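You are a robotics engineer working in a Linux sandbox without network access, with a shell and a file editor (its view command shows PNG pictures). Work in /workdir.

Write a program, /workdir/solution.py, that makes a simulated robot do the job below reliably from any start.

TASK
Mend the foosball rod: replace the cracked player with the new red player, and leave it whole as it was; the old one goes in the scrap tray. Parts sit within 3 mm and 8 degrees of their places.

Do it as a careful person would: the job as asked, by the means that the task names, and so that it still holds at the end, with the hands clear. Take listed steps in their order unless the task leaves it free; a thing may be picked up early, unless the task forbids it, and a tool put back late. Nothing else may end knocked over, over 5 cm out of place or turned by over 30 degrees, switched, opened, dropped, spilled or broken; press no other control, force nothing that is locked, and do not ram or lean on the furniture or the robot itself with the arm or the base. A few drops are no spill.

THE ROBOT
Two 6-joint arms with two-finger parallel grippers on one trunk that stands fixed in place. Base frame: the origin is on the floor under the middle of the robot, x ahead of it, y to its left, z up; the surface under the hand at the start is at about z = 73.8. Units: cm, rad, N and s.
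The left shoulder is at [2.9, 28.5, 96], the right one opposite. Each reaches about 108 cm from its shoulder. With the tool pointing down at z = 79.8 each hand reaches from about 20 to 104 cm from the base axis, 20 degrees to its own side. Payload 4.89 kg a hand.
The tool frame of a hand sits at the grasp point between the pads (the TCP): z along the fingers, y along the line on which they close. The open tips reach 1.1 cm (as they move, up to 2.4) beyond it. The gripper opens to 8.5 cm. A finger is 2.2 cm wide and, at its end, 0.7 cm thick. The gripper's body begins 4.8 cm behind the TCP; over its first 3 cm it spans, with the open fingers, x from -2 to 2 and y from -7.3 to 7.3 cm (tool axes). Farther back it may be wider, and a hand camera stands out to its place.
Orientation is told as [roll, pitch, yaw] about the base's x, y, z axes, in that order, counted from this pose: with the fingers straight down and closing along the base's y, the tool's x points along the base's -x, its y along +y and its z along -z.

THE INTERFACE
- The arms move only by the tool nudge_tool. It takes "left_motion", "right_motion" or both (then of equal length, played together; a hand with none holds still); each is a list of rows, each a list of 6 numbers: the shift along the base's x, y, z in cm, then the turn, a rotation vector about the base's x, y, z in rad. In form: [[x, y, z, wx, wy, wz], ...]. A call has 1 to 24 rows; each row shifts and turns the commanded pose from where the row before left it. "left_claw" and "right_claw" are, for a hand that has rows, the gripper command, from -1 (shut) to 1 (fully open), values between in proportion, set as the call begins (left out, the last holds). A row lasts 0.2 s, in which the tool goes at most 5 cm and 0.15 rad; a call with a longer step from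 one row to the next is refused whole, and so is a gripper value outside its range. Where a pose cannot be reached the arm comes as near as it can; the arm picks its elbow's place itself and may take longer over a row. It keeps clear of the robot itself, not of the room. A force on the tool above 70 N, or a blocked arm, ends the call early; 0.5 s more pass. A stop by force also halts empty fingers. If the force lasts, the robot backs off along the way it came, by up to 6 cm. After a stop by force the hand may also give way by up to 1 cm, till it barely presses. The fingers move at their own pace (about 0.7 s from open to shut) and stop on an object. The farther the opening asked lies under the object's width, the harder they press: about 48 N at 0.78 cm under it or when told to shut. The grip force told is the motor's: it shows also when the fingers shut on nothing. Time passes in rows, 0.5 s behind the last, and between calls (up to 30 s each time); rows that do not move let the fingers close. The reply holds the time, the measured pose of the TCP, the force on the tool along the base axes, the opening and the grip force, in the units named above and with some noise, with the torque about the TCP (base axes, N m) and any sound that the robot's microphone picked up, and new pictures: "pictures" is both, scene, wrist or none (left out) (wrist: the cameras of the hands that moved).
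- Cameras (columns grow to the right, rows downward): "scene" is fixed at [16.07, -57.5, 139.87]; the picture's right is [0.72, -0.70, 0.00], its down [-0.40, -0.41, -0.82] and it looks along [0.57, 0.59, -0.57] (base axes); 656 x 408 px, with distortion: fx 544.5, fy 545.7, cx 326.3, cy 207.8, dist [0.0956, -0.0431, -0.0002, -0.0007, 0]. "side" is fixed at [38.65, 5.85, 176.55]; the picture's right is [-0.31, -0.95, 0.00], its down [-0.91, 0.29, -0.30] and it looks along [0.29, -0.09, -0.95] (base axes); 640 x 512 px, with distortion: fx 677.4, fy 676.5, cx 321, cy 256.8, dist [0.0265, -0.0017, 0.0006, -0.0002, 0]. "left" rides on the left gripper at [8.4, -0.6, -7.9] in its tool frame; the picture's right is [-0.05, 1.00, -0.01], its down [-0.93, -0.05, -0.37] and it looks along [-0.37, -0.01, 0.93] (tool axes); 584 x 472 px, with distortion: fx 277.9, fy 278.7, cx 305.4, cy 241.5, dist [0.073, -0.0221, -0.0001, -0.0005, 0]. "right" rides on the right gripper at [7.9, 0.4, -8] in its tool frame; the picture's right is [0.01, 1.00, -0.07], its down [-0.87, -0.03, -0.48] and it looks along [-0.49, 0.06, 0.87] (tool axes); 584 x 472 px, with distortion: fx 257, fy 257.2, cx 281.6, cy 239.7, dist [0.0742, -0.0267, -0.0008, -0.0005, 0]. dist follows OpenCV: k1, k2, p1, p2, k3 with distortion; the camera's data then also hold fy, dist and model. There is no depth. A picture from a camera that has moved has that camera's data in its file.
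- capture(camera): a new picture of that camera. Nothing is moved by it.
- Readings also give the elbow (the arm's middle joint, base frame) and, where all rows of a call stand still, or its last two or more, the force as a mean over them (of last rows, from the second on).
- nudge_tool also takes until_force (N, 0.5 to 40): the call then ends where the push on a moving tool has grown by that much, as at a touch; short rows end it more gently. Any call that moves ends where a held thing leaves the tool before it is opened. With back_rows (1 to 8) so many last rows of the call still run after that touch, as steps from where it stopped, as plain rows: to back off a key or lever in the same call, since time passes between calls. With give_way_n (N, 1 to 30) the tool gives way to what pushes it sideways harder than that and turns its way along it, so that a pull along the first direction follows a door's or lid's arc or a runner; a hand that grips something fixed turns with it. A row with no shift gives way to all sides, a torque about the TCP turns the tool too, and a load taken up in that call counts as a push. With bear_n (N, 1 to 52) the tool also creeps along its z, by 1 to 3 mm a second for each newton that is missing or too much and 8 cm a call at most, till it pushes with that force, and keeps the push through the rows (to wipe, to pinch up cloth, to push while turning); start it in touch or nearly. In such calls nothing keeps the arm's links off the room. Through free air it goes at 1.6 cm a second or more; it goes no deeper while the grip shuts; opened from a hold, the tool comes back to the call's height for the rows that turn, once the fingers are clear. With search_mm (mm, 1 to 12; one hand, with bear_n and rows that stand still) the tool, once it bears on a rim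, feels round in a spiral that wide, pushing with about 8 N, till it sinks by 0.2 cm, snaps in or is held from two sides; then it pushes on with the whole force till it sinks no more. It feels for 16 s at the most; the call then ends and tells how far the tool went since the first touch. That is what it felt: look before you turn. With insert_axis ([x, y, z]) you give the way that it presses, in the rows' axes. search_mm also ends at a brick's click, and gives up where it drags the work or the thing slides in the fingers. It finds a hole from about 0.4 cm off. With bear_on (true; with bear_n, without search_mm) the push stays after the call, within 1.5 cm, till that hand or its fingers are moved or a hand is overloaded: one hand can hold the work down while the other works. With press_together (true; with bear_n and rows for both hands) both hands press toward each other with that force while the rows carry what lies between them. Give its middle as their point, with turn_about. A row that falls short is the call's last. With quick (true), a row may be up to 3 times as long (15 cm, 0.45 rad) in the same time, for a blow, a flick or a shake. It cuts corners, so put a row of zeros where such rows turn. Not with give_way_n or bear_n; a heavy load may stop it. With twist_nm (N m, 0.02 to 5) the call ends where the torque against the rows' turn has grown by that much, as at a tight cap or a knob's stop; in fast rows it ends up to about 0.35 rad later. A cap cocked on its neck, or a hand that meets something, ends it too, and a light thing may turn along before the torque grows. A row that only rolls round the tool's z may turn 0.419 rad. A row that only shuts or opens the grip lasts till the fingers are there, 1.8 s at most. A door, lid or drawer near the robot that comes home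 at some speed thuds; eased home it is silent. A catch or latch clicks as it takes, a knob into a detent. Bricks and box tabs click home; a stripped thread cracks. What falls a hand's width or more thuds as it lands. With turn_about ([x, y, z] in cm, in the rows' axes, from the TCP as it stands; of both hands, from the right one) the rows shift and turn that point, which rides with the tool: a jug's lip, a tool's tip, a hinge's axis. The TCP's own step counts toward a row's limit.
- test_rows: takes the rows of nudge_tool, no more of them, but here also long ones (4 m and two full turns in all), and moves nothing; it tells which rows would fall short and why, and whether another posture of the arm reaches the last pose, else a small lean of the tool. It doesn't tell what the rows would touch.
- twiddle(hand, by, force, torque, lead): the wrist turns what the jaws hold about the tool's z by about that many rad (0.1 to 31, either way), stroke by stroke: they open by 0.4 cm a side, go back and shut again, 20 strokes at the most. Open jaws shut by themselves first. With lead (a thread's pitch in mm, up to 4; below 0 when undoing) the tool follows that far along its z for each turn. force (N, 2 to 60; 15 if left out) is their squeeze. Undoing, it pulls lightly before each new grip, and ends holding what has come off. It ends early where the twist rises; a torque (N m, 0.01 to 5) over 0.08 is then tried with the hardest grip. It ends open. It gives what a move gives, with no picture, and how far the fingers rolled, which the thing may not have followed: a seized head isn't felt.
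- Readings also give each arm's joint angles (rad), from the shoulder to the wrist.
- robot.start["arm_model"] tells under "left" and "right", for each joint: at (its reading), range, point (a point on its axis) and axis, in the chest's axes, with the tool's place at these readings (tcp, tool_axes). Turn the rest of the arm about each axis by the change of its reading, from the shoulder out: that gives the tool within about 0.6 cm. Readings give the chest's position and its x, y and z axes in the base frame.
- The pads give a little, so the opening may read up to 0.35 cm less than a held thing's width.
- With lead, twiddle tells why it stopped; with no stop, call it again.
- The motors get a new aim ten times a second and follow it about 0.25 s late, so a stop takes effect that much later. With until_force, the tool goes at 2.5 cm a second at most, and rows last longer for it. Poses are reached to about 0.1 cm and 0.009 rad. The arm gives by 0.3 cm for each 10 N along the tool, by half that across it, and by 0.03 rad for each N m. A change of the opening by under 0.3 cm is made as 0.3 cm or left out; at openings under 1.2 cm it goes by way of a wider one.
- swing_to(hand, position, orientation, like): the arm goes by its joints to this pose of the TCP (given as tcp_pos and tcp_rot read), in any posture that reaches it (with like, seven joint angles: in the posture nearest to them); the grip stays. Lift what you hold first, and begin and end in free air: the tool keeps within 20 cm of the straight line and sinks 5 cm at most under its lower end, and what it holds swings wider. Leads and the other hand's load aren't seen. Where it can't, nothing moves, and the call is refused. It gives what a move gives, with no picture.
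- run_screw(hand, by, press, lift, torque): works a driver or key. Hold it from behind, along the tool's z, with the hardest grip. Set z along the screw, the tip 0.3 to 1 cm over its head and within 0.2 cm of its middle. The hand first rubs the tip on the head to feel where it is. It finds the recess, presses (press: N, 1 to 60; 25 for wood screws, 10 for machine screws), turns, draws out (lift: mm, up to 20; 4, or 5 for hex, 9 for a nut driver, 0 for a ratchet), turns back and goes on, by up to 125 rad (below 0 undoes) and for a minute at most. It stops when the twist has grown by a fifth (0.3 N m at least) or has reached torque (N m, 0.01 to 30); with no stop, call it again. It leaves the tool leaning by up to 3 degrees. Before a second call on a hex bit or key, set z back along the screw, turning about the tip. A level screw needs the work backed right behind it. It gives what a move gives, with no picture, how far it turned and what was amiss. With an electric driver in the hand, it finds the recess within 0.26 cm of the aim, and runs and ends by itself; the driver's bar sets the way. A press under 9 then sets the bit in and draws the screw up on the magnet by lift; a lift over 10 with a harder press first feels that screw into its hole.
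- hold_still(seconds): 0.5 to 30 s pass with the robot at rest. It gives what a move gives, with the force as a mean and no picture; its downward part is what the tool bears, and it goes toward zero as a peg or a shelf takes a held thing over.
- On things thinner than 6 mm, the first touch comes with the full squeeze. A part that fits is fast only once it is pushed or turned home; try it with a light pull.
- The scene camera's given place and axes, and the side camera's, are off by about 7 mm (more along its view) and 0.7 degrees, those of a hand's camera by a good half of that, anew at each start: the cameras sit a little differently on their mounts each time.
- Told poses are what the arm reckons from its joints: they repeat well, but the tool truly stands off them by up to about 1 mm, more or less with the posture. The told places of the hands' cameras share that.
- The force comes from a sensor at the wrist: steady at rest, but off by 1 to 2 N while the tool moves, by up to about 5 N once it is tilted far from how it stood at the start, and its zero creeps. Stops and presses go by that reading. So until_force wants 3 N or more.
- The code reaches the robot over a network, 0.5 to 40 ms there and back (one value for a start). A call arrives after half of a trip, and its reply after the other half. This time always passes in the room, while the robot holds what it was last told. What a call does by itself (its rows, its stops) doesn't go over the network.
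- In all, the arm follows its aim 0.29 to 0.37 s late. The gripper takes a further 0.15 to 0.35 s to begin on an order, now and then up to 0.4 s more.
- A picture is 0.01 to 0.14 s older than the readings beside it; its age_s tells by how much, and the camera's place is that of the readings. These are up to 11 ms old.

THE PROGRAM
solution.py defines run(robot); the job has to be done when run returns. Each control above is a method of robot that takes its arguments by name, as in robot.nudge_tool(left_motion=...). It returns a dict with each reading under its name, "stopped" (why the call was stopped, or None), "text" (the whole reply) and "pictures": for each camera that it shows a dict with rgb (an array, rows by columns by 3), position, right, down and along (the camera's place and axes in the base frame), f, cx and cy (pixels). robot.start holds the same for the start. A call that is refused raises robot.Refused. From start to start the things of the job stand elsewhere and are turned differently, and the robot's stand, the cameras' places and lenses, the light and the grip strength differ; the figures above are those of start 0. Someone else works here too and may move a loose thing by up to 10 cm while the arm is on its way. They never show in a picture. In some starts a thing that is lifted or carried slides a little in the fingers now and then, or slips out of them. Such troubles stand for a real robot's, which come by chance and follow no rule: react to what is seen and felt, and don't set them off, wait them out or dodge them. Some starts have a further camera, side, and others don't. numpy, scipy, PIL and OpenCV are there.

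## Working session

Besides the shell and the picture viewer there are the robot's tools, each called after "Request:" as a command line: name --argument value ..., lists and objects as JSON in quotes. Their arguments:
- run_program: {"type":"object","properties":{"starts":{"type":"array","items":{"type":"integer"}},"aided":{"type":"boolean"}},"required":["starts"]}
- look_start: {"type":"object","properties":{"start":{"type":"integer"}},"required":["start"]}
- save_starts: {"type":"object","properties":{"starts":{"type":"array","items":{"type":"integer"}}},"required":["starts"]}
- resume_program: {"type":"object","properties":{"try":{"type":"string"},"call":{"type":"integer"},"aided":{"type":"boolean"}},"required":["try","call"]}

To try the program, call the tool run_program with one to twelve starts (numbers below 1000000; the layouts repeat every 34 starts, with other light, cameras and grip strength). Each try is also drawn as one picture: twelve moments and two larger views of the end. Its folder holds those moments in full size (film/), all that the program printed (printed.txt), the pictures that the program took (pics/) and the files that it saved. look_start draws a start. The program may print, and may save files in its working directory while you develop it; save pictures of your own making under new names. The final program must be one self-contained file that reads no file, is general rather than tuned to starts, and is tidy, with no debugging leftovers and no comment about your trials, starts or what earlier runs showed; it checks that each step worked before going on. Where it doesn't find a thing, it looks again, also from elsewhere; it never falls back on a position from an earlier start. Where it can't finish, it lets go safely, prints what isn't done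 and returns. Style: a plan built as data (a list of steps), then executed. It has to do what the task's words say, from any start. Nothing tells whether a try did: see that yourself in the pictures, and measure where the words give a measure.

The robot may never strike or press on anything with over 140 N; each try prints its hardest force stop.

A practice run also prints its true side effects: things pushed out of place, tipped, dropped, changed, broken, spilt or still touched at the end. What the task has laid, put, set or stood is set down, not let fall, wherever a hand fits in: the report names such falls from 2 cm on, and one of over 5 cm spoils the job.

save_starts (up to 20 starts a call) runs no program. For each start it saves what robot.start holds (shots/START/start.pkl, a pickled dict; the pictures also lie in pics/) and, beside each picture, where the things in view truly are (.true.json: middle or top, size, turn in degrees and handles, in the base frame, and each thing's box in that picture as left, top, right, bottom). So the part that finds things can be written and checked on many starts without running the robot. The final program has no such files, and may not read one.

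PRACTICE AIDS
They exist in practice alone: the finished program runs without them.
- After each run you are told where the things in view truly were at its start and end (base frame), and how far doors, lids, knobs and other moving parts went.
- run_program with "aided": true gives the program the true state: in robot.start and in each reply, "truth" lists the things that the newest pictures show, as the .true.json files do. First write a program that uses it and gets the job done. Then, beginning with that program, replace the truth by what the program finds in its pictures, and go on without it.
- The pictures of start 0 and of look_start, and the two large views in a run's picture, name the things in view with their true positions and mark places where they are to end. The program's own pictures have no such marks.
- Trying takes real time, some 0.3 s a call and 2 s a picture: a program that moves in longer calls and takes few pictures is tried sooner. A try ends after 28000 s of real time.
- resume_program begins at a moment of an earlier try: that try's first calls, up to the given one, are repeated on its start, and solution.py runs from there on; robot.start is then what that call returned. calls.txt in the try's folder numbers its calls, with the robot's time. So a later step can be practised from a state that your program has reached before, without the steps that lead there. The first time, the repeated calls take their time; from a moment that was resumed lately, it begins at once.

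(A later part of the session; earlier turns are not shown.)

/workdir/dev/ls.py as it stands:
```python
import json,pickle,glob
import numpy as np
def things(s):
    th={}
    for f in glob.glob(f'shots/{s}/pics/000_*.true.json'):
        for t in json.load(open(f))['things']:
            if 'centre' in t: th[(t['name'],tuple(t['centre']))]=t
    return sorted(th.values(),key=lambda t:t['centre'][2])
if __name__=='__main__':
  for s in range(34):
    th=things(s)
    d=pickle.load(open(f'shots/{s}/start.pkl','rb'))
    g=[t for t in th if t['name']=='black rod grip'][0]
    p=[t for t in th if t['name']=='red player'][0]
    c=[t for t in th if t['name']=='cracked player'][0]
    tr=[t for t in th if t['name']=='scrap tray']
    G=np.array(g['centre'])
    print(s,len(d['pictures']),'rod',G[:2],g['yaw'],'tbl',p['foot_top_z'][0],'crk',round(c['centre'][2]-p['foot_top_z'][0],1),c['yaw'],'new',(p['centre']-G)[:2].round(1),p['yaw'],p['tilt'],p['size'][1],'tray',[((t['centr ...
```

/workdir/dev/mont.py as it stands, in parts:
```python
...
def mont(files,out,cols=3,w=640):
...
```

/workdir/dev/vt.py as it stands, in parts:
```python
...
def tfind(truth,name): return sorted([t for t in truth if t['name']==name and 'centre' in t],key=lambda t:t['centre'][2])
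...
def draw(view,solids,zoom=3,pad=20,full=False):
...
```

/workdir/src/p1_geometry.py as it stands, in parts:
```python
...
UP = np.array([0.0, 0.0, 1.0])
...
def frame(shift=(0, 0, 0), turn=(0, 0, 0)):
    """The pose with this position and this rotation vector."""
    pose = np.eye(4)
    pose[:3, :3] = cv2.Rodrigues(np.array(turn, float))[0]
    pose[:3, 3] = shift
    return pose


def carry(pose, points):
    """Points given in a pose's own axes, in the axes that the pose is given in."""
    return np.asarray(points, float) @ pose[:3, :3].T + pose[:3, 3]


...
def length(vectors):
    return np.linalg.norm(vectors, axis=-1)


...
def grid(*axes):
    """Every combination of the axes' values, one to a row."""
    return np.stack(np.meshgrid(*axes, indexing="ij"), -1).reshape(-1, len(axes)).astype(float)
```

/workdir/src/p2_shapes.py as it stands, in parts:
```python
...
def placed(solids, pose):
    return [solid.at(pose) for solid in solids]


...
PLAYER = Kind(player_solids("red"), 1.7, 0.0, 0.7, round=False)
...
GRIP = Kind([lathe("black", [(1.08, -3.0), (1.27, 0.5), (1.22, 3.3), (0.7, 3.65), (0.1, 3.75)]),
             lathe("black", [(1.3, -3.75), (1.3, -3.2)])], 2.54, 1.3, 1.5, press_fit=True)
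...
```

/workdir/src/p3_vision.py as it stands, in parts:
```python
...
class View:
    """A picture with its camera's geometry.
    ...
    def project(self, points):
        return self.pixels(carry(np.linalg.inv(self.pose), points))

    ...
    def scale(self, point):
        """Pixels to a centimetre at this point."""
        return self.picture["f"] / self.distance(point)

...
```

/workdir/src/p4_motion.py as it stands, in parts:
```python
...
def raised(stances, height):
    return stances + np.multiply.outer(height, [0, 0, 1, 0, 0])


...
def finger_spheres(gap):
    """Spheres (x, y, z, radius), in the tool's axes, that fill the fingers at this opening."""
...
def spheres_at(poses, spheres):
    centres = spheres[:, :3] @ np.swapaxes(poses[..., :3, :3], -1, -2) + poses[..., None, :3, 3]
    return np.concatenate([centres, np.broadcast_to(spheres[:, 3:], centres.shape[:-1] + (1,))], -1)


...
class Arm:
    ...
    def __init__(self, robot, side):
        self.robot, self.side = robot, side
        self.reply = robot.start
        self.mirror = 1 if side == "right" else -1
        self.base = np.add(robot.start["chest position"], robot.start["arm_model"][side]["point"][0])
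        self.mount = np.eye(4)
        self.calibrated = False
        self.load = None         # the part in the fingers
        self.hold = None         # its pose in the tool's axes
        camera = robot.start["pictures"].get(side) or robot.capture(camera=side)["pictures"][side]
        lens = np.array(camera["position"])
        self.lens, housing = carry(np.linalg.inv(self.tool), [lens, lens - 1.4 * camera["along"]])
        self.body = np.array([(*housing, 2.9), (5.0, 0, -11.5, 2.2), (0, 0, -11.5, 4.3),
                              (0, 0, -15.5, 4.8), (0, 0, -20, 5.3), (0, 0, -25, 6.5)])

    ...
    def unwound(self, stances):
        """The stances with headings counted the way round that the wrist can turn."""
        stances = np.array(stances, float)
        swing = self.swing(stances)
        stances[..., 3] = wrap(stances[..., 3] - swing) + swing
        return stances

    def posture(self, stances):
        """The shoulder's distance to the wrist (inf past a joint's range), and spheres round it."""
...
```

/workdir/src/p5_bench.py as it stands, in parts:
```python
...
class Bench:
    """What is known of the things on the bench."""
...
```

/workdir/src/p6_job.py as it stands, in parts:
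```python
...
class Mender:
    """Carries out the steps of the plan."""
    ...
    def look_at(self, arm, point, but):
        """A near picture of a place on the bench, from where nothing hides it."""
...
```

View /workdir/runs/006_start0/film.png

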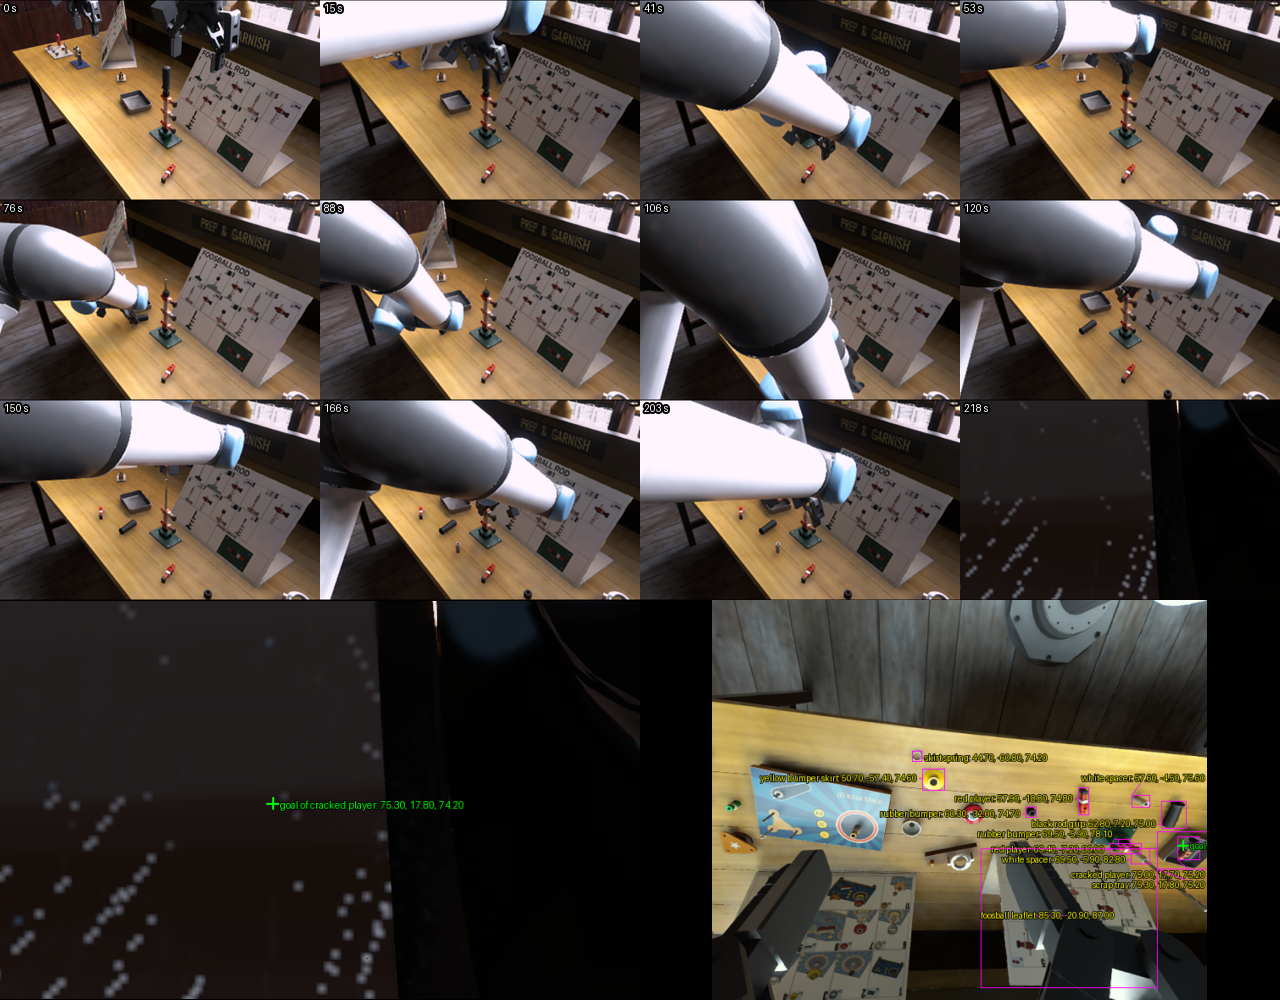

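```bash
cd /workdir && ls runs/006_start0/film runs/006_start0/pics | head -80; cat dev/vt.py; cat dev/mont.py; grep -n "cracked" runs/004_start0/printed.txt | head; sed -n 1,80p dev/e2.py
```

```text
runs/006_start0/film:
00_0s.png
01_15s.png
02_41s.png
03_53s.png
04_76s.png
05_88s.png
06_106s.png
07_120s.png
08_150s.png
09_166s.png
10_203s.png
11_218s.png

runs/006_start0/pics:
000_left.json
000_left.png
000_right.json
000_right.png
000_scene.json
000_scene.png
000_side.json
000_side.png
004_right.json
004_right.png
007_right.json
007_right.png
010_right.json
010_right.png
012_right.json
012_right.png
015_right.json
015_right.png
017_right.json
017_right.png
020_right.json
020_right.png
033_right.json
033_right.png
035_right.json
035_right.png
038_right.json
038_right.png
040_right.json
040_right.png
048_right.json
048_right.png
053_right.json
053_right.png
065_right.json
065_right.png
070_right.json
070_right.png
078_right.json
078_right.png
082_right.json
082_right.png
092_right.json
092_right.png
097_right.json
097_right.png
106_right.json
106_right.png
110_right.json
110_right.png
112_right.json
112_right.png
115_right.json
115_right.png
117_right.json
117_right.png
119_right.json
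119_right.png
124_left.json
124_left.png
127_left.json
127_left.png
import sys,glob,pickle,time; sys.path.insert(0,'dev')
import numpy as np
np.set_printoptions(precision=2,suppress=True,linewidth=200)
import os
for f in sorted(glob.glob('src/p*.py')): exec(compile(open(f).read(),f,'exec'))
from mont import mont
def tfind(truth,name): return sorted([t for t in truth if t['name']==name and 'centre' in t],key=lambda t:t['centre'][2])
def true_stand(T):
    g=tfind(T,'black rod grip')[0]
    return frame([*g['centre'][:2],g['centre'][2]-25.15],UP*g['yaw']*DEG)
def draw(view,solids,zoom=3,pad=20,full=False):
    sk=Sketch(view,solids,view.sight()); px=view.project(sk.points)
    im=view.picture['rgb'][...,::-1]
    if full or not len(px): lo=np.array([0,0]);hi=np.array(view.size[::-1])
    else:
        c=(px.min(0)+px.max(0))/2; r=(px.max(0)-px.min(0)).max()/2+pad
        lo=np.maximum(c-r,0).astype(int);hi=(c+r).astype(int)
    im=cv2.resize(im[lo[1]:hi[1],lo[0]:hi[0]],None,fx=zoom,fy=zoom,interpolation=cv2.INTER_CUBIC)
    for p in px: cv2.circle(im,tuple(np.round((p-lo+.5)*zoom-.5).astype(int).tolist()),1,(255,255,0),-1)
    return im
def hand(p):
    P,R=p['tcp']; g=p['gap']/2
    S=np.array([(x,s*y,z,r) for s in(1,-1) for x,y,z,r in[(0,g+.5,.3,1.3),(0,g+.8,-1.5,1.5),(0,g+1.8,-3.5,2),(0,5.5,-6,2),(0,2.5,-5,2)]])
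    return np.c_[S[:,:3]@R.T+P,S[:,3]]
def err(A,B,per=360): return np.r_[A[:3,3]-B[:3,3],((bearing(A[:3,0])-bearing(B[:3,0]))/DEG+per/2)%per-per/2]
import sys,cv2,numpy as np
def mont(files,out,cols=3,w=640):
    ims=[]
    for f in files:
        im=cv2.imread(f) if isinstance(f,str) else f
        im=cv2.resize(im,(w,int(im.shape[0]*w/im.shape[1])),interpolation=cv2.INTER_AREA if im.shape[1]>w else cv2.INTER_CUBIC)
        if isinstance(f,str): cv2.putText(im,f[-32:],(4,14),0,0.45,(0,255,255),1)
        ims.append(im)
    h=max(i.shape[0] for i in ims)
    ims=[np.pad(i,((0,h-i.shape[0]),(0,0),(0,0))) for i in ims]
    while len(ims)%cols: ims.append(ims[0]*0)
    cv2.imwrite(out,np.vstack([np.hstack(ims[i:i+cols]) for i in range(0,len(ims),cols)]))
if __name__=='__main__':
    mont(sys.argv[4:],sys.argv[1],int(sys.argv[2]),int(sys.argv[3]))
def run(robot):
    b=Bot(robot); T=robot.start['truth']; h='right'
    g=find(T,'black rod grip')[0]; new=find(T,'red player')[0]
    z0=new['foot_top_z'][0]; rod=np.array([*g['centre'][:2],z0]); yaw=np.radians(g['yaw'])
    U=np.array([np.cos(yaw),np.sin(yaw),0]);V=np.cross(UP,U)
    R=ori(yaw+np.pi,np.radians(27)); z=R[:,2]
    try:
        b.move('left',[45,35,112])
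        # name, foot height, grasp height over foot, pad offset, park
        for name,foot,gh,off,park in(('grip',21.4,5.5,.8,(5,-16)),('bumper',18.35,1.0,1.9,(0,-16)),('player',16.35,1.1,1.9,(0,-10)),('spacer',12.75,2.0,1.2,(-8,-10))):
            o=UP*gh-z*off
            b.move(h,rod+UP*38-z*5,R,claw=0.1)
            b.move(h,rod+UP*foot+o+U*6+UP*4); b.pic(h,name+'_pre')
            b.move(h,rod+UP*foot+o,step=1.5,still=2,tag=name+' at')
            b.grip(h,0); b.pic(h,name+'_held')
            b.move(h,rod+UP*25.6+o,step=1,still=2,tag='off'); b.pic(h,name+'_off')
            for d in(U*.1,V*.15,-U*.2,-V*.3):
                b.move(h,rod+UP*25.6+o+d,still=2)
                r=b.move(h,rod+UP*23.5+o+d,step=.25,until_force=4,tag='try %.2f'%np.linalg.norm(d))
                if r['stopped']:
                    b.move(h,still=2,bear_n=8,search_mm=5,insert_axis=[0,0,-1],tag='  search'); print('   foot at',b.pose(h)[0]-o-rod)
                b.move(h,np.r_[b.cmd[h][0][:2],(rod+UP*25.6+o)[2]],step=1)
            b.move(h,rod+UP*25.6+o); b.pic(h,name+'_off2')
            pk=rod+U*park[0]+V*park[1]
            b.move(h,rod+UP*28+o); b.move(h,pk+UP*28+o); b.move(h,pk+UP*1+o,still=2)
            b.move(h,pk+UP*-.5+o,step=.2,until_force=3,tag='down')
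            b.grip(h,4.6); b.pic(h,name+'_put'); b.by(h,-z*5); b.pic(h,name+'_put2'); b.by(h,UP*30)
    finally: b.save()
```

```bash
cd /workdir && P=runs/006_start0/pics; python3 dev/mont.py v/a.png 3 584 runs/006_start0/film/09_166s.png $P/038_right.png $P/040_right.png $P/048_right.png $P/053_right.png $P/082_right.png $P/106_right.png $P/110_right.png $P/117_right.png
```

```text
(no output)
```

View /workdir/v/a.png

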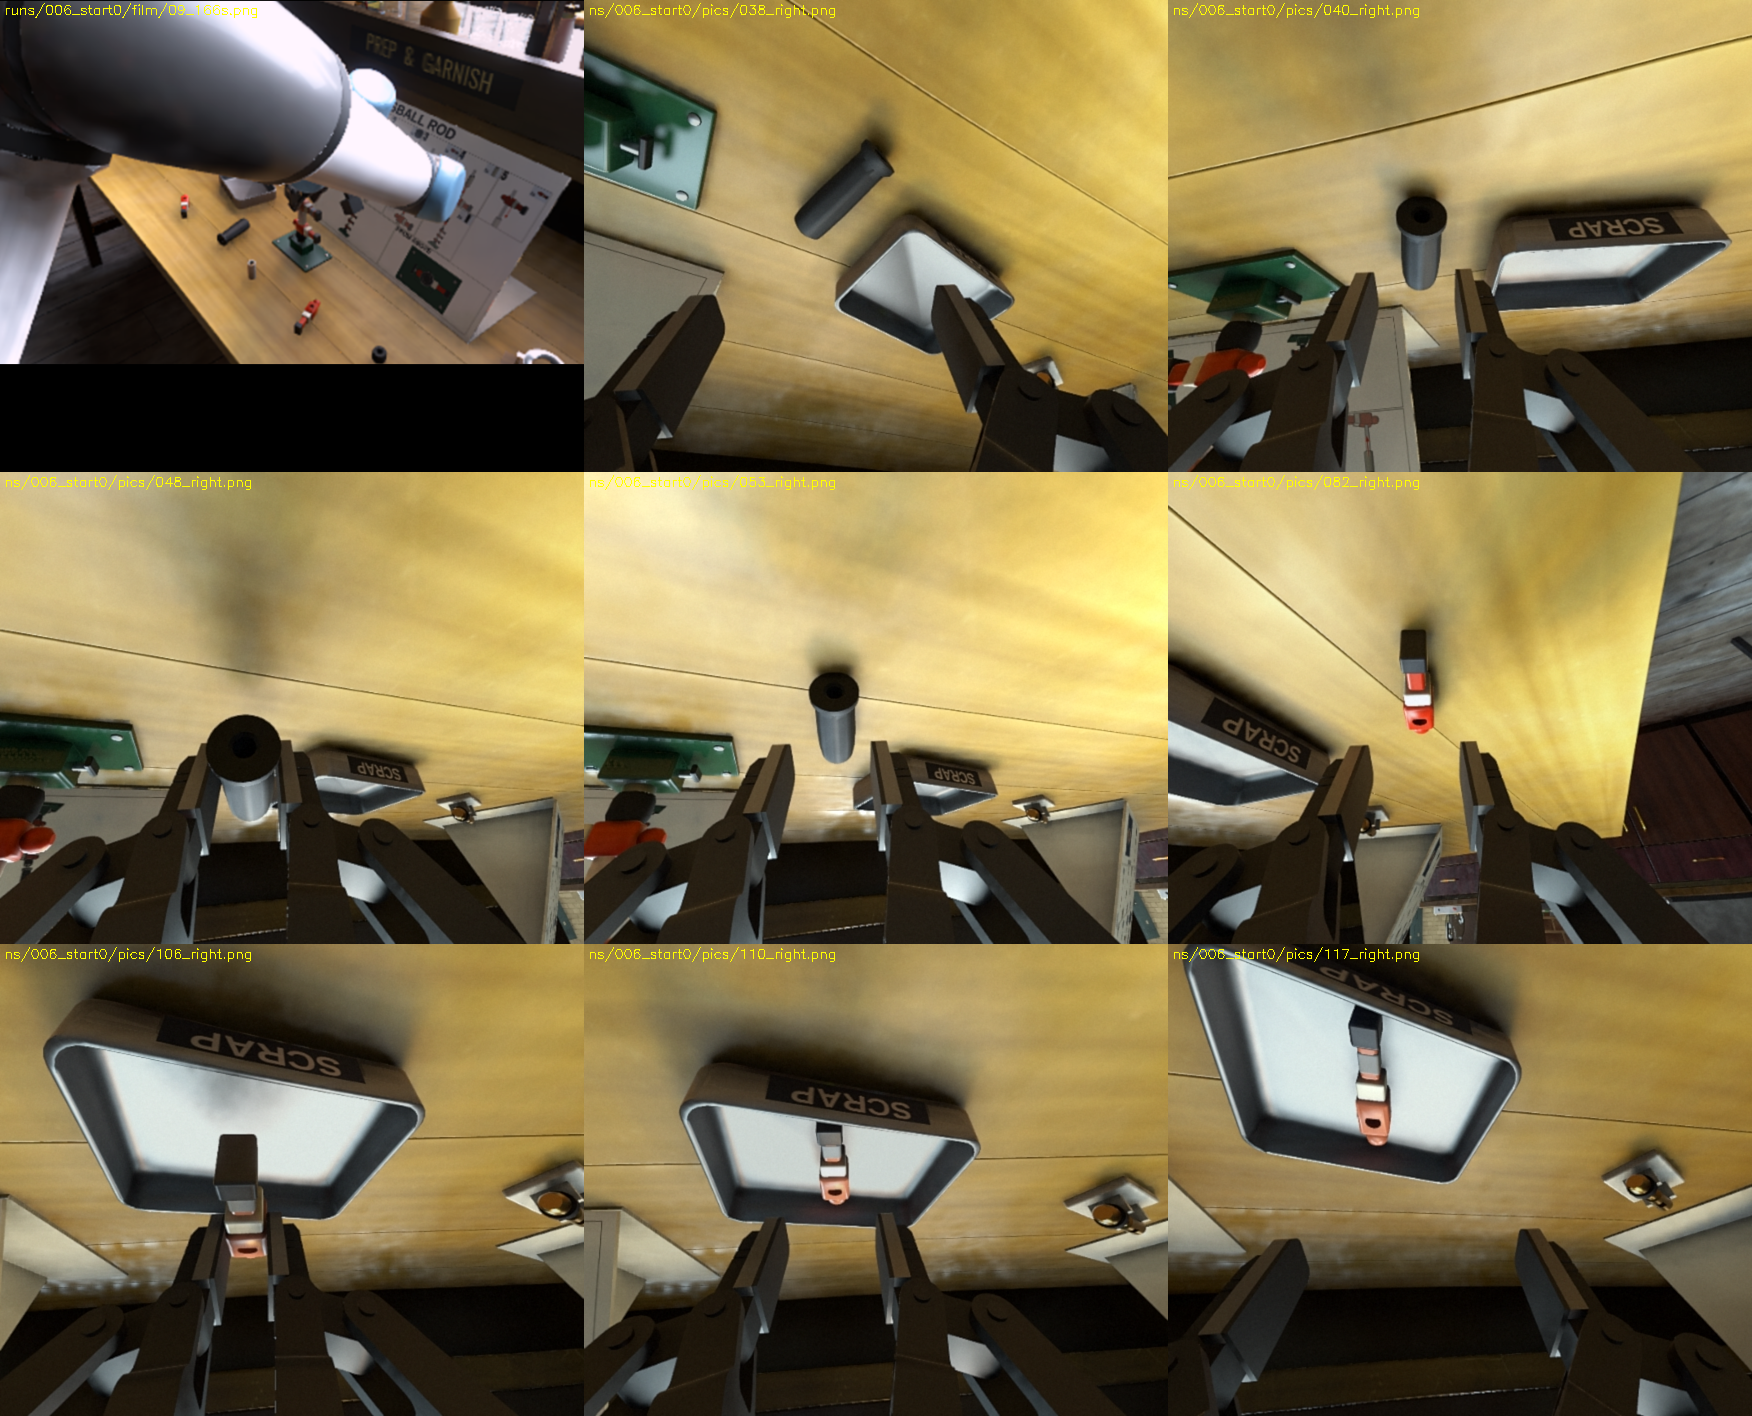

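```bash
cd /workdir && cat >> dev/vt.py <<'E'
def logview(p,at_load=False):
    H=[finger_spheres(p['gap'])]
    return View(p,p['mount'],spheres_at(p['tool'],np.vstack(H)))
def logbench(p):
    b=Bench(); b.stand,b.tray,b.leaflet=p['stand'],p['tray'],p['leaflet']
    for k,(o,q) in p['parts'].items(): b.parts[k].on_rod=o; b.parts[k].pose=q
    return b
def load(run): return pickle.load(open(glob.glob('runs/%s/log.pkl'%run)[0],'rb'))
E
cat > dev/t4.py <<'E'
from vt import *
L=load('006_start0')
for i,p in enumerate(L): print(i,p['n'],p['who'],p['load'])
print(tfind(L[9]['truth'],'black rod grip'))
print(tfind(L[0]['truth'],'black rod grip'))
ims=[]
pose=L[10]['target'][1]; print(pose)
for i in (7,8,9,10): ims.append(draw(logview(L[i]),placed(GRIP.solids,pose),5))
for i in (2,3,4,5): 
    L[i]['mount']=L[10]['mount']; ims.append(draw(logview(L[i]),placed(GRIP.solids,L[10]['stand']@frame(UP*25.15)),5))
mont(ims,'v/a.png',4,400)
E
export OMP_NUM_THREADS=1 OPENBLAS_NUM_THREADS=1; PYTHONPATH=dev python3 dev/t4.py
```

```text
Traceback (most recent call last):
  File "/workdir/dev/t4.py", line 1, in <module>
    from vt import *
  File "/workdir/dev/vt.py", line 5, in <module>
    for f in sorted(glob.glob('src/p*.py')): exec(compile(open(f).read(),f,'exec'))
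                                             ~~~~^^^^^^^^^^^^^^^^^^^^^^^^^^^^^^^^^^
  File "src/p1_geometry.py", line 13, in <module>
    import cv2
ModuleNotFoundError: No module named 'cv2'
```

View /workdir/v/a.png

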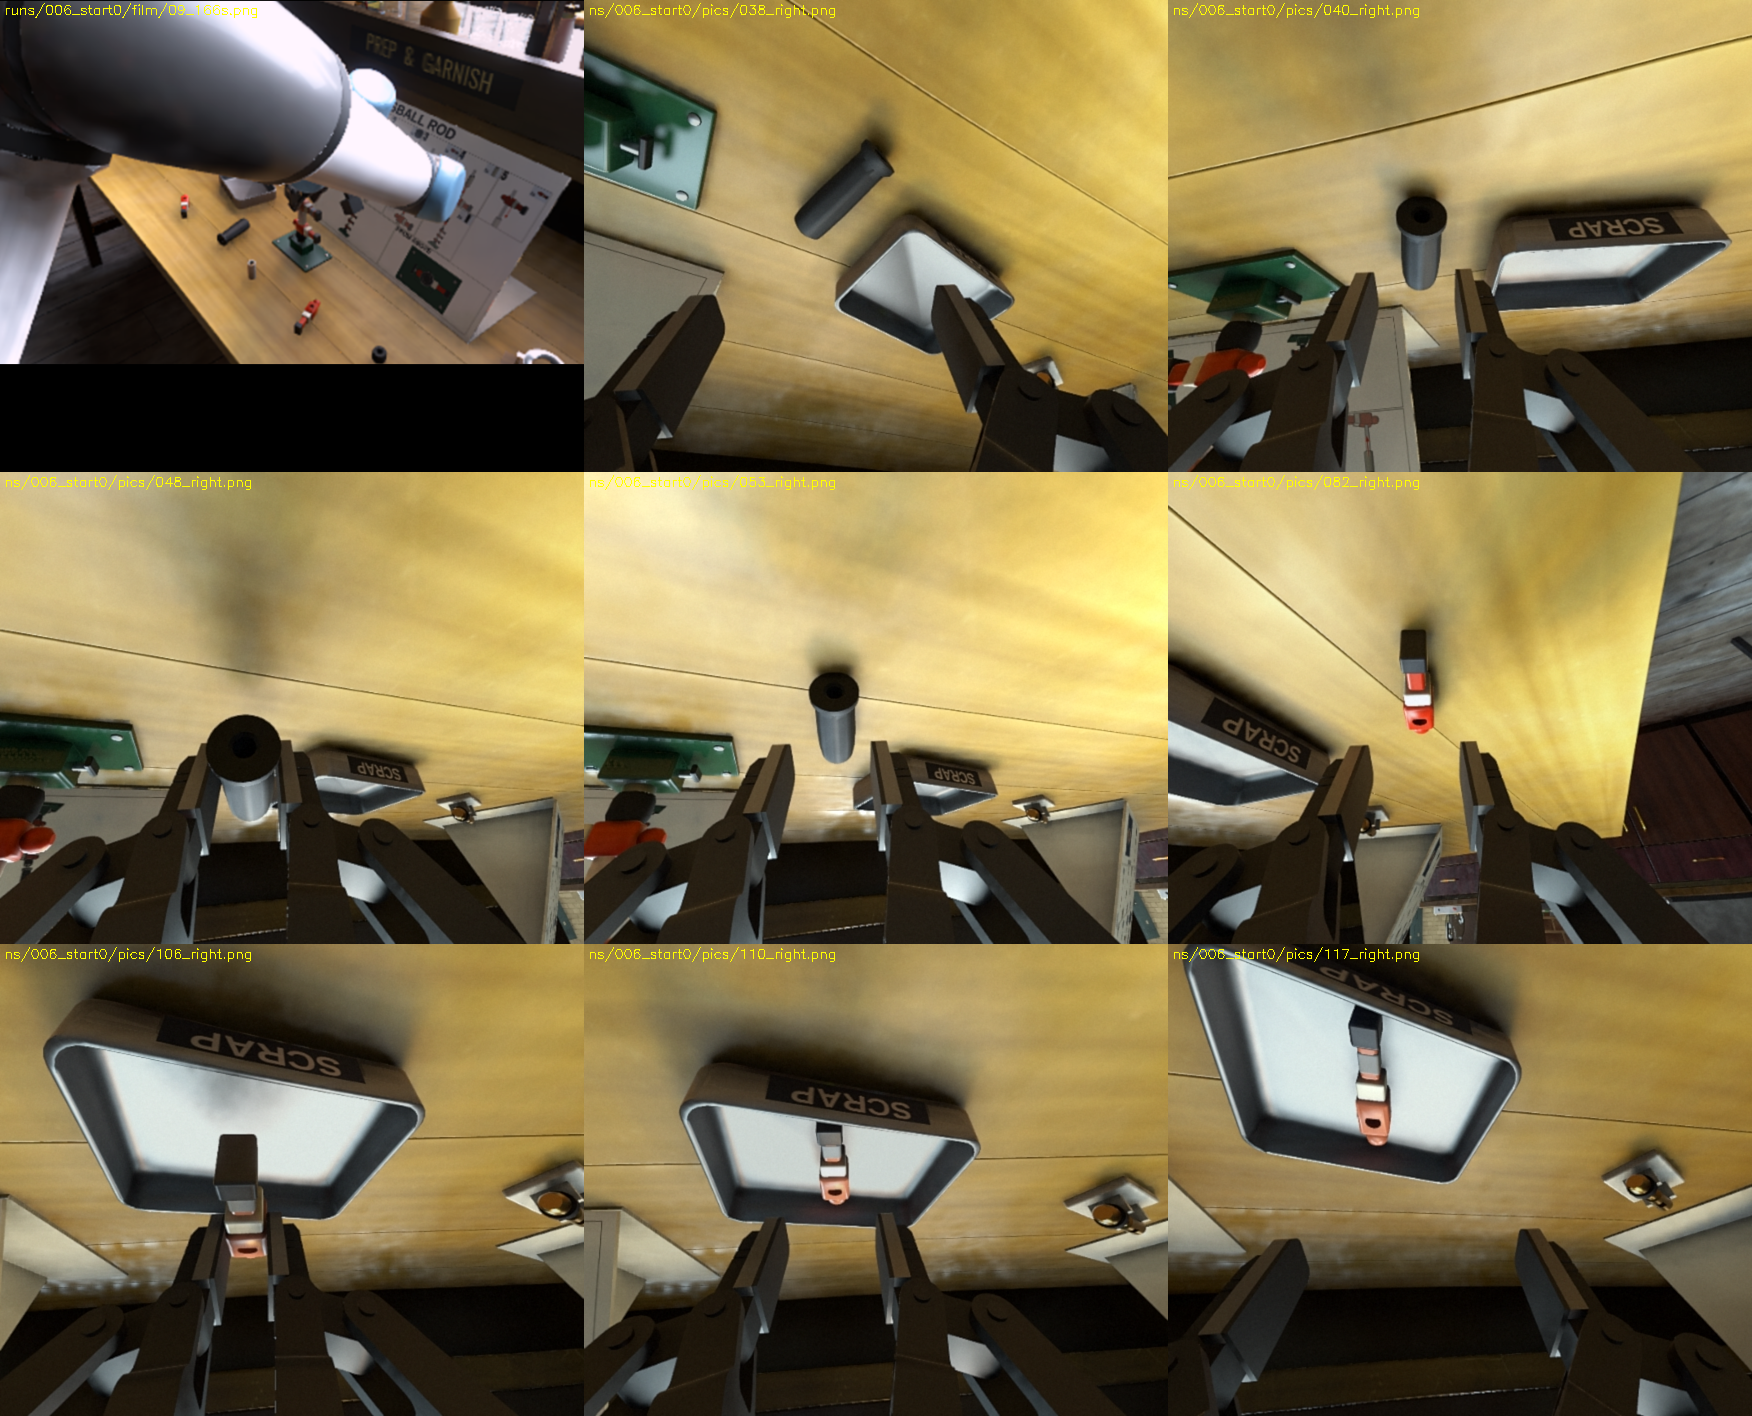

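```bash
cd /workdir && export OMP_NUM_THREADS=1 OPENBLAS_NUM_THREADS=1; python3 dev/t4.py
```

```text
0 3 look_from<find_stand None
1 5 look_from<find_stand None
2 7 look_from<measure_stand None
3 9 look_from<measure_stand None
4 11 look_from<measure_stand None
5 13 look_from<measure_stand None
6 15 look_at<find_part None
7 25 look_from<overviews<find_part None
8 27 look_from<overviews<find_part None
9 29 look_at<find_part None
10 31 confirm<pick None
11 37 check_hold<set_down grip
12 41 confirm<set_down None
13 50 check_hold<set_down bumper
14 54 confirm<set_down None
15 60 check_hold<set_down top player
16 64 confirm<set_down None
17 72 check_hold<set_down spacer
18 76 confirm<set_down None
19 83 check_hold<set_down cracked player
20 87 confirm<set_down None
21 89 look_from<overviews<find_part None
22 91 look_from<overviews<find_part None
23 93 look_at<find_part None
24 95 confirm<pick None
25 99 confirm<pick None
26 101 confirm<pick None
[{'name': 'black rod grip', 'centre': [68.9, 8.1, 75.0], 'size': [2.6, 2.7, 7.5], 'yaw': 65.0, 'tilt': 91, 'foot_top_z': [73.2, 76.8]}]
[{'name': 'black rod grip', 'centre': [69.5, -5.9, 98.9], 'size': [2.6, 2.7, 7.5], 'yaw': -97.0, 'tilt': 0, 'foot_top_z': [95.2, 102.7]}]
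[[-0.   -0.37 -0.93 68.51]
 [ 0.   -0.93  0.37  8.16]
 [-1.    0.    0.   75.06]
 [ 0.    0.    0.    1.  ]]
```

View /workdir/v/a.png

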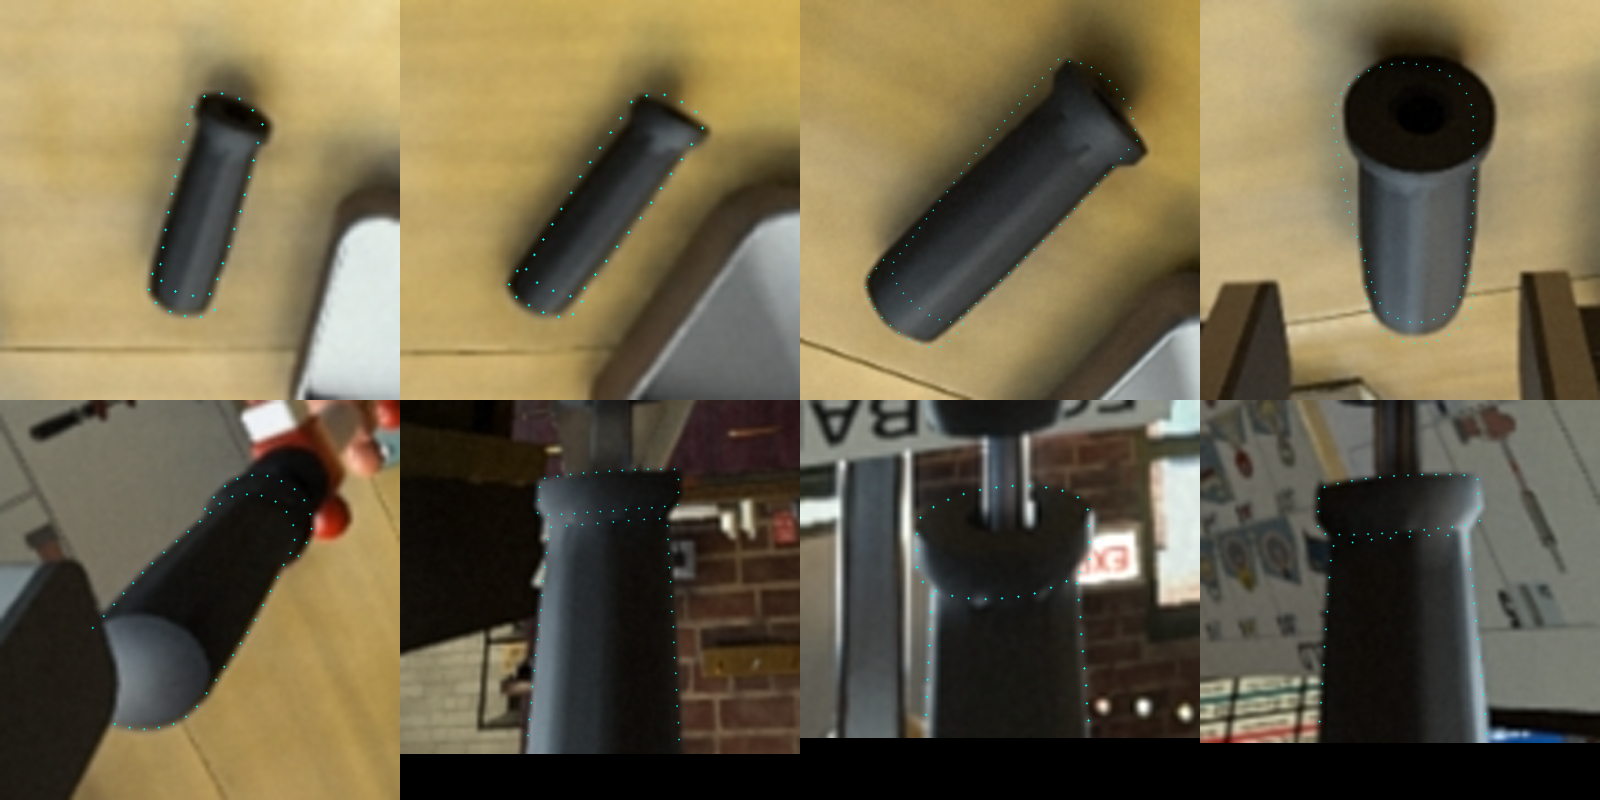

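```bash
cd /workdir && export OMP_NUM_THREADS=1 OPENBLAS_NUM_THREADS=1; cat > dev/t4.py <<'E'
from vt import *
ims=[]
best=[]
for s in range(34):
    st=pickle.load(open('shots/%d/start.pkl'%s,'rb'))
    for h in('left','right'):
        T=frame(st[h+'_tcp_pos'],Rotation.from_euler('xyz',st[h+'_tcp_rot']).as_rotvec())@np.diag([-1.,1,-1,1])
        for c,p in st['pictures'].items():
            if c==h: continue
            P=carry(T,(0,0,-9)); d=P-p['position']; D=length(d)
            if d@p['along']<0: continue
            u=p['f']*(d@p['right'])/(d@p['along'])+p['cx']; v=p['f']*(d@p['down'])/(d@p['along'])+p['cy']
            if 40<u<p['rgb'].shape[1]-40 and 40<v<p['rgb'].shape[0]-40: best.append((p['f']/D*abs(d@T[:3,1]/D)**2,s,h,c,T,p))
best.sort(key=lambda b:-b[0])
for q,s,h,c,T,p in best[:4]:
    v=View(p); c0=v.project(carry(T,(0,0,-8))); r=14*v.scale(T[:3,3]); lo=np.maximum(c0-r,0).astype(int); hi=(lo+2*r).astype(int)
    Z=4; im=cv2.resize(p['rgb'][lo[1]:hi[1],lo[0]:hi[0],::-1],None,fx=Z,fy=Z,interpolation=cv2.INTER_CUBIC); im=(255*(im/255.)**.55).astype('u1')
    for z in range(-16,3,2):
        for x in(-6,-4,-2,0):
            cv2.circle(im,tuple(((v.project(carry(T,(x,0,z)))-lo+.5)*Z).astype(int).tolist()),2,(0,255,255) if z!=-8 else (0,0,255),-1)
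    ims.append(im); print(s,h,c)
L=load('006_start0')
for i,pose in((6,L[7]['parts']['new player'][1]),(16,L[16]['target'][1]),(23,L[20]['target'][1])):
    v=logview(L[i]); c0=v.project(carry(pose,PLAYER.middle)).astype(int); ims.append(L[i]['rgb'][max(c0[1]-75,0):c0[1]+75,c0[0]-75:c0[0]+75,::-1])
ims.append(L[4]['rgb'][60:400,120:460,::-1])
mont(ims,'v/a.png',4,450)
E
python3 dev/t4.py
```

```text
15 left side
30 right scene
8 left scene
17 right scene
```

View /workdir/v/a.png

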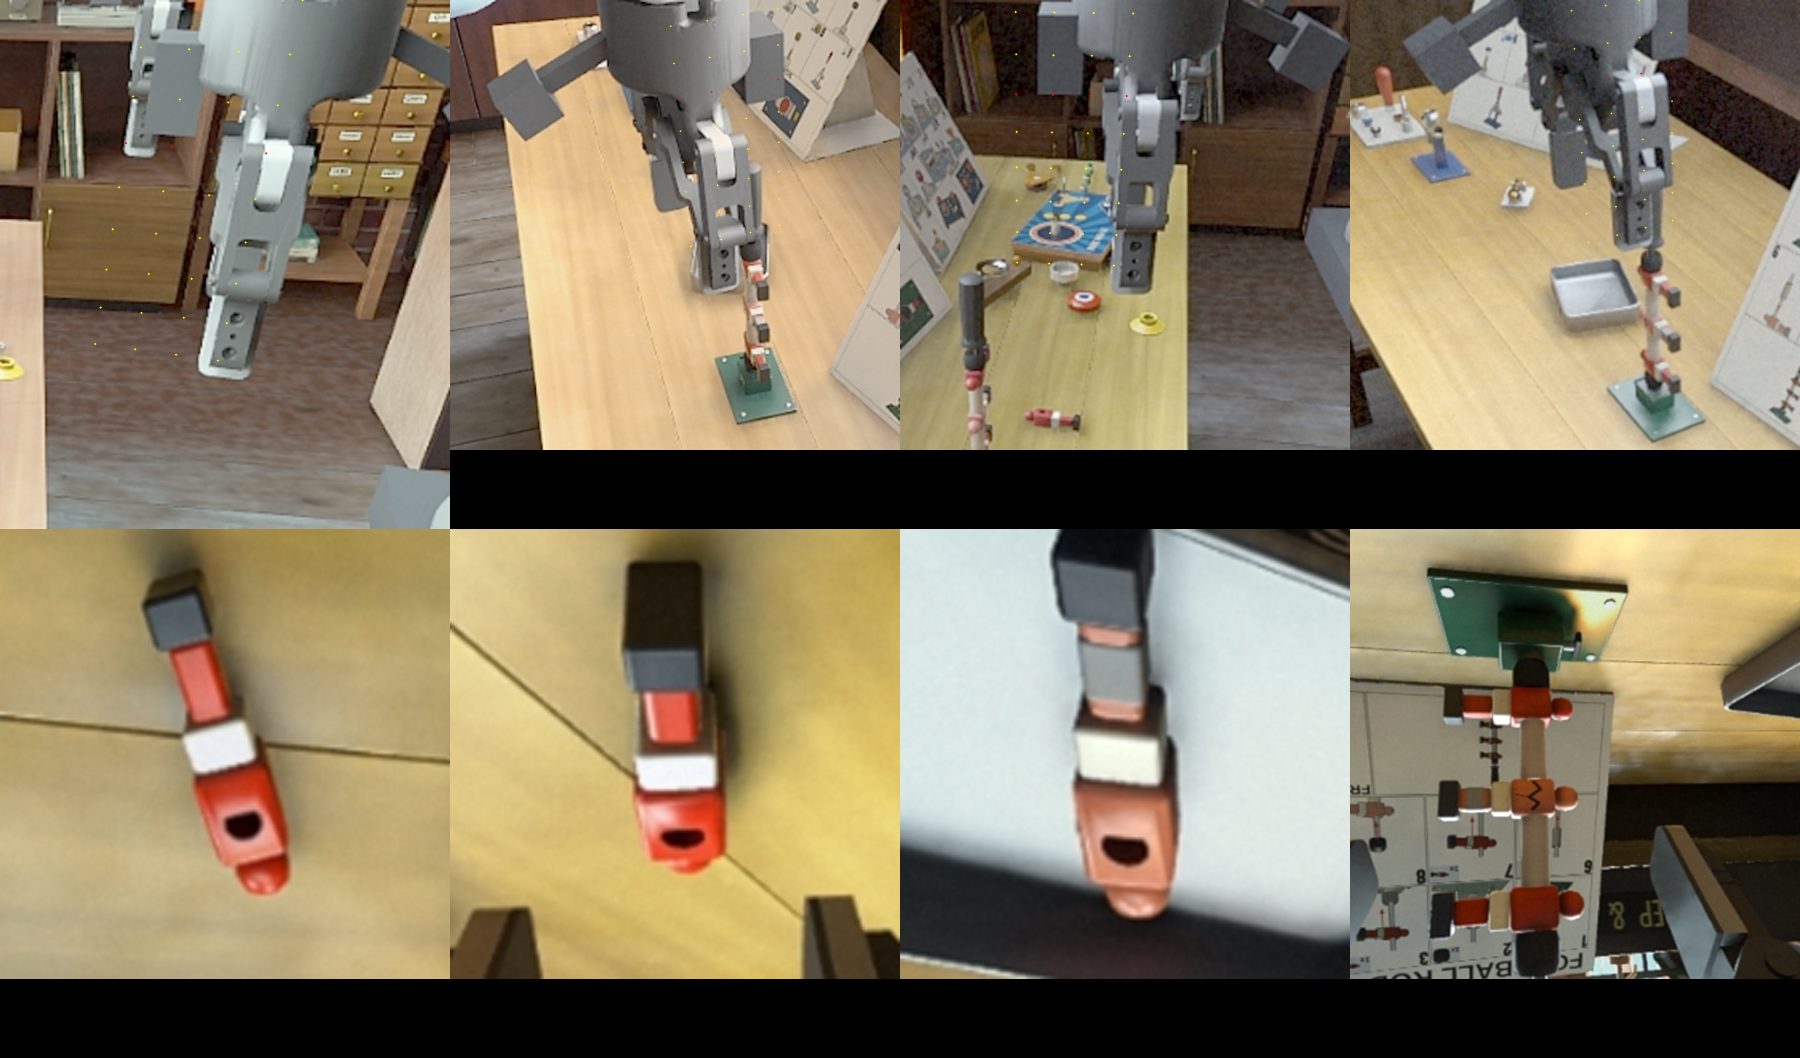

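```bash
cd /workdir && export OMP_NUM_THREADS=1 OPENBLAS_NUM_THREADS=1; cat dev/t3.py; python3 - <<'E'
import re
s=open('/workdir/src/p4_motion.py').read()
s=s.replace("""                              (0, 0, -15.5, 4.8), (0, 0, -20, 5.3), (0, 0, -25, 6.5)])""","""                              *grid([-4.4], (-0.8, 0.8), (-9.3, -11.2), [1.5]),
                              (0, 0, -15.5, 4.8), (0, 0, -20, 5.3), (0, 0, -25, 6.5)])""")
open('/workdir/src/p4_motion.py','w').write(s)
E
cat > dev/t4.py <<'E'
from vt import *
import vt
L=load('006_start3'); p=L[-1]
class R: start=pickle.load(open('shots/3/start.pkl','rb'))
m=Mender(R); m.bench=logbench(p); arm=m.arms[1]
def setpose(arm,T,gap):
    arm.reply=dict(arm.reply); h=arm.side
    arm.reply[h+'_tcp_pos']=T[:3,3]; arm.reply[h+'_tcp_rot']=Rotation.from_matrix(T[:3,:3]@np.diag([-1,1,-1])).as_euler('xyz'); arm.reply[h+'_finger_gap']=gap
setpose(arm,p['tool'],8.5)
def go(arm,st,gap=None):
    room=m.room(arm,8.5); print(arm.stance,arm.unwound(st),room(np.array([arm.stance,st])),arm.posture(st[None])[0])
    for up in (3,6,13,21,30): print(up,room(raised(st,up)[None]),arm.posture(raised(st,up)[None])[0])
    raise SystemExit
m.go=go
m.look_at(arm,np.array([86.9,22.1,75.3]),m.bench.parts['new player'])
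E
python3 dev/t4.py
```

```text
exec(open('dev/vt.py').read())
from ls import things
import json
class Fake:
    def __init__(s,d): s.start=d
for s in range(int(sys.argv[1]),34,2):
    d=pickle.load(open(f'shots/{s}/start.pkl','rb')); th=things(s); m=Mender(Fake(d)); b=m.bench; b.stand=T=true_stand(th); t0=time.time()
    t=[t for f in glob.glob(f'shots/{s}/pics/*.true.json') for t in json.load(open(f))['things'] if 'top' in t][0]
    b.tray=frame([*t['top'][:2],b.level],UP*t['yaw']*DEG)
    b.leaflet,sc=max([locate(LEAFLET,[T@frame((14,16,0))],grid(*[np.arange(-22,22.1,1.5)]*2,np.arange(-30,31,10)*DEG),[View(d['pictures'][c])],step=1.5) for c in('scene','side')],key=lambda x:x[1])
    n=tfind(th,'red player')[0]; b.parts['new player'].pose=frame(n['centre'],UP*n['yaw']*DEG)@frame(-PLAYER.middle)
    b.bare_spots=carry(T,grid(np.arange(-27,28,3),np.arange(-15,10,3),[0]))
    top=np.array([np.r_[carry(T,UP*30),bearing(T[:3,0])+k,ROD_TILTS[0]] for k in(0,np.pi)]); m.arms.sort(key=lambda a:a.posture(top)[0].min())
    o=[]
    def setst(a,st,gap):
        P=tool_pose(st); a.reply={a.side+'_tcp_pos':P[:3,3],a.side+'_tcp_rot':Rotation.from_matrix(P[:3,:3]@np.diag([-1,1,-1])).as_euler('xyz'),a.side+'_finger_gap':gap}
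    rows=0
    for name,g in [(n,b.parking) for n in('grip','bumper','top player','spacer')]+[('cracked player',b.scrapping)]+[(n,b.seating) for n in('new player','spacer','top player','bumper','grip')]:
        p=b.parts[name]; last=False
        while not last:
            w,last=m.plan_transfer(p,g); a=w.arm; off=ROD_TOP+1.5-p.seat-p.kind.low[2]; tr=last and g==b.seating
            r1=route(a,backed(w.stance(w.start),5),m.room(a,w.opening)); setst(a,raised(w.stance(w.start),off if p.on_rod else 4),w.width)
            a.load,a.hold=p,w.hold; p.on_rod=False;p.pose=None
            r2=route(a,raised(w.stance(w.goal),off if tr else 4),m.room(a,w.width)); setst(a,backed(w.stance(w.goal),5),w.opening); a.load=None
            p.on_rod=tr; p.pose=None if tr else w.goal; rows+=sum(len(r) for r in(r1,r2) if r is not None)
            o.append('%s%s%s:%.1f%s'%(name[:2],'' if last else '*','' if a is m.arms[0] else '(OTHER)',w.cost,'!'*(r1 is None)+'?'*(r2 is None)))
    print(s,m.arms[0].side[0],'%.2f'%sc,*o,rows,round(time.time()-t0))
[70.2  19.46 93.47  0.97  0.44] [90.4  24.41 84.65  0.7  -0.26] [2.98 4.29] [80.65]
3 [-1.] [81.22]
6 [-1.] [81.91]
13 [-1.] [83.89]
21 [-1.] [86.8]
30 [-1.] [90.81]
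```

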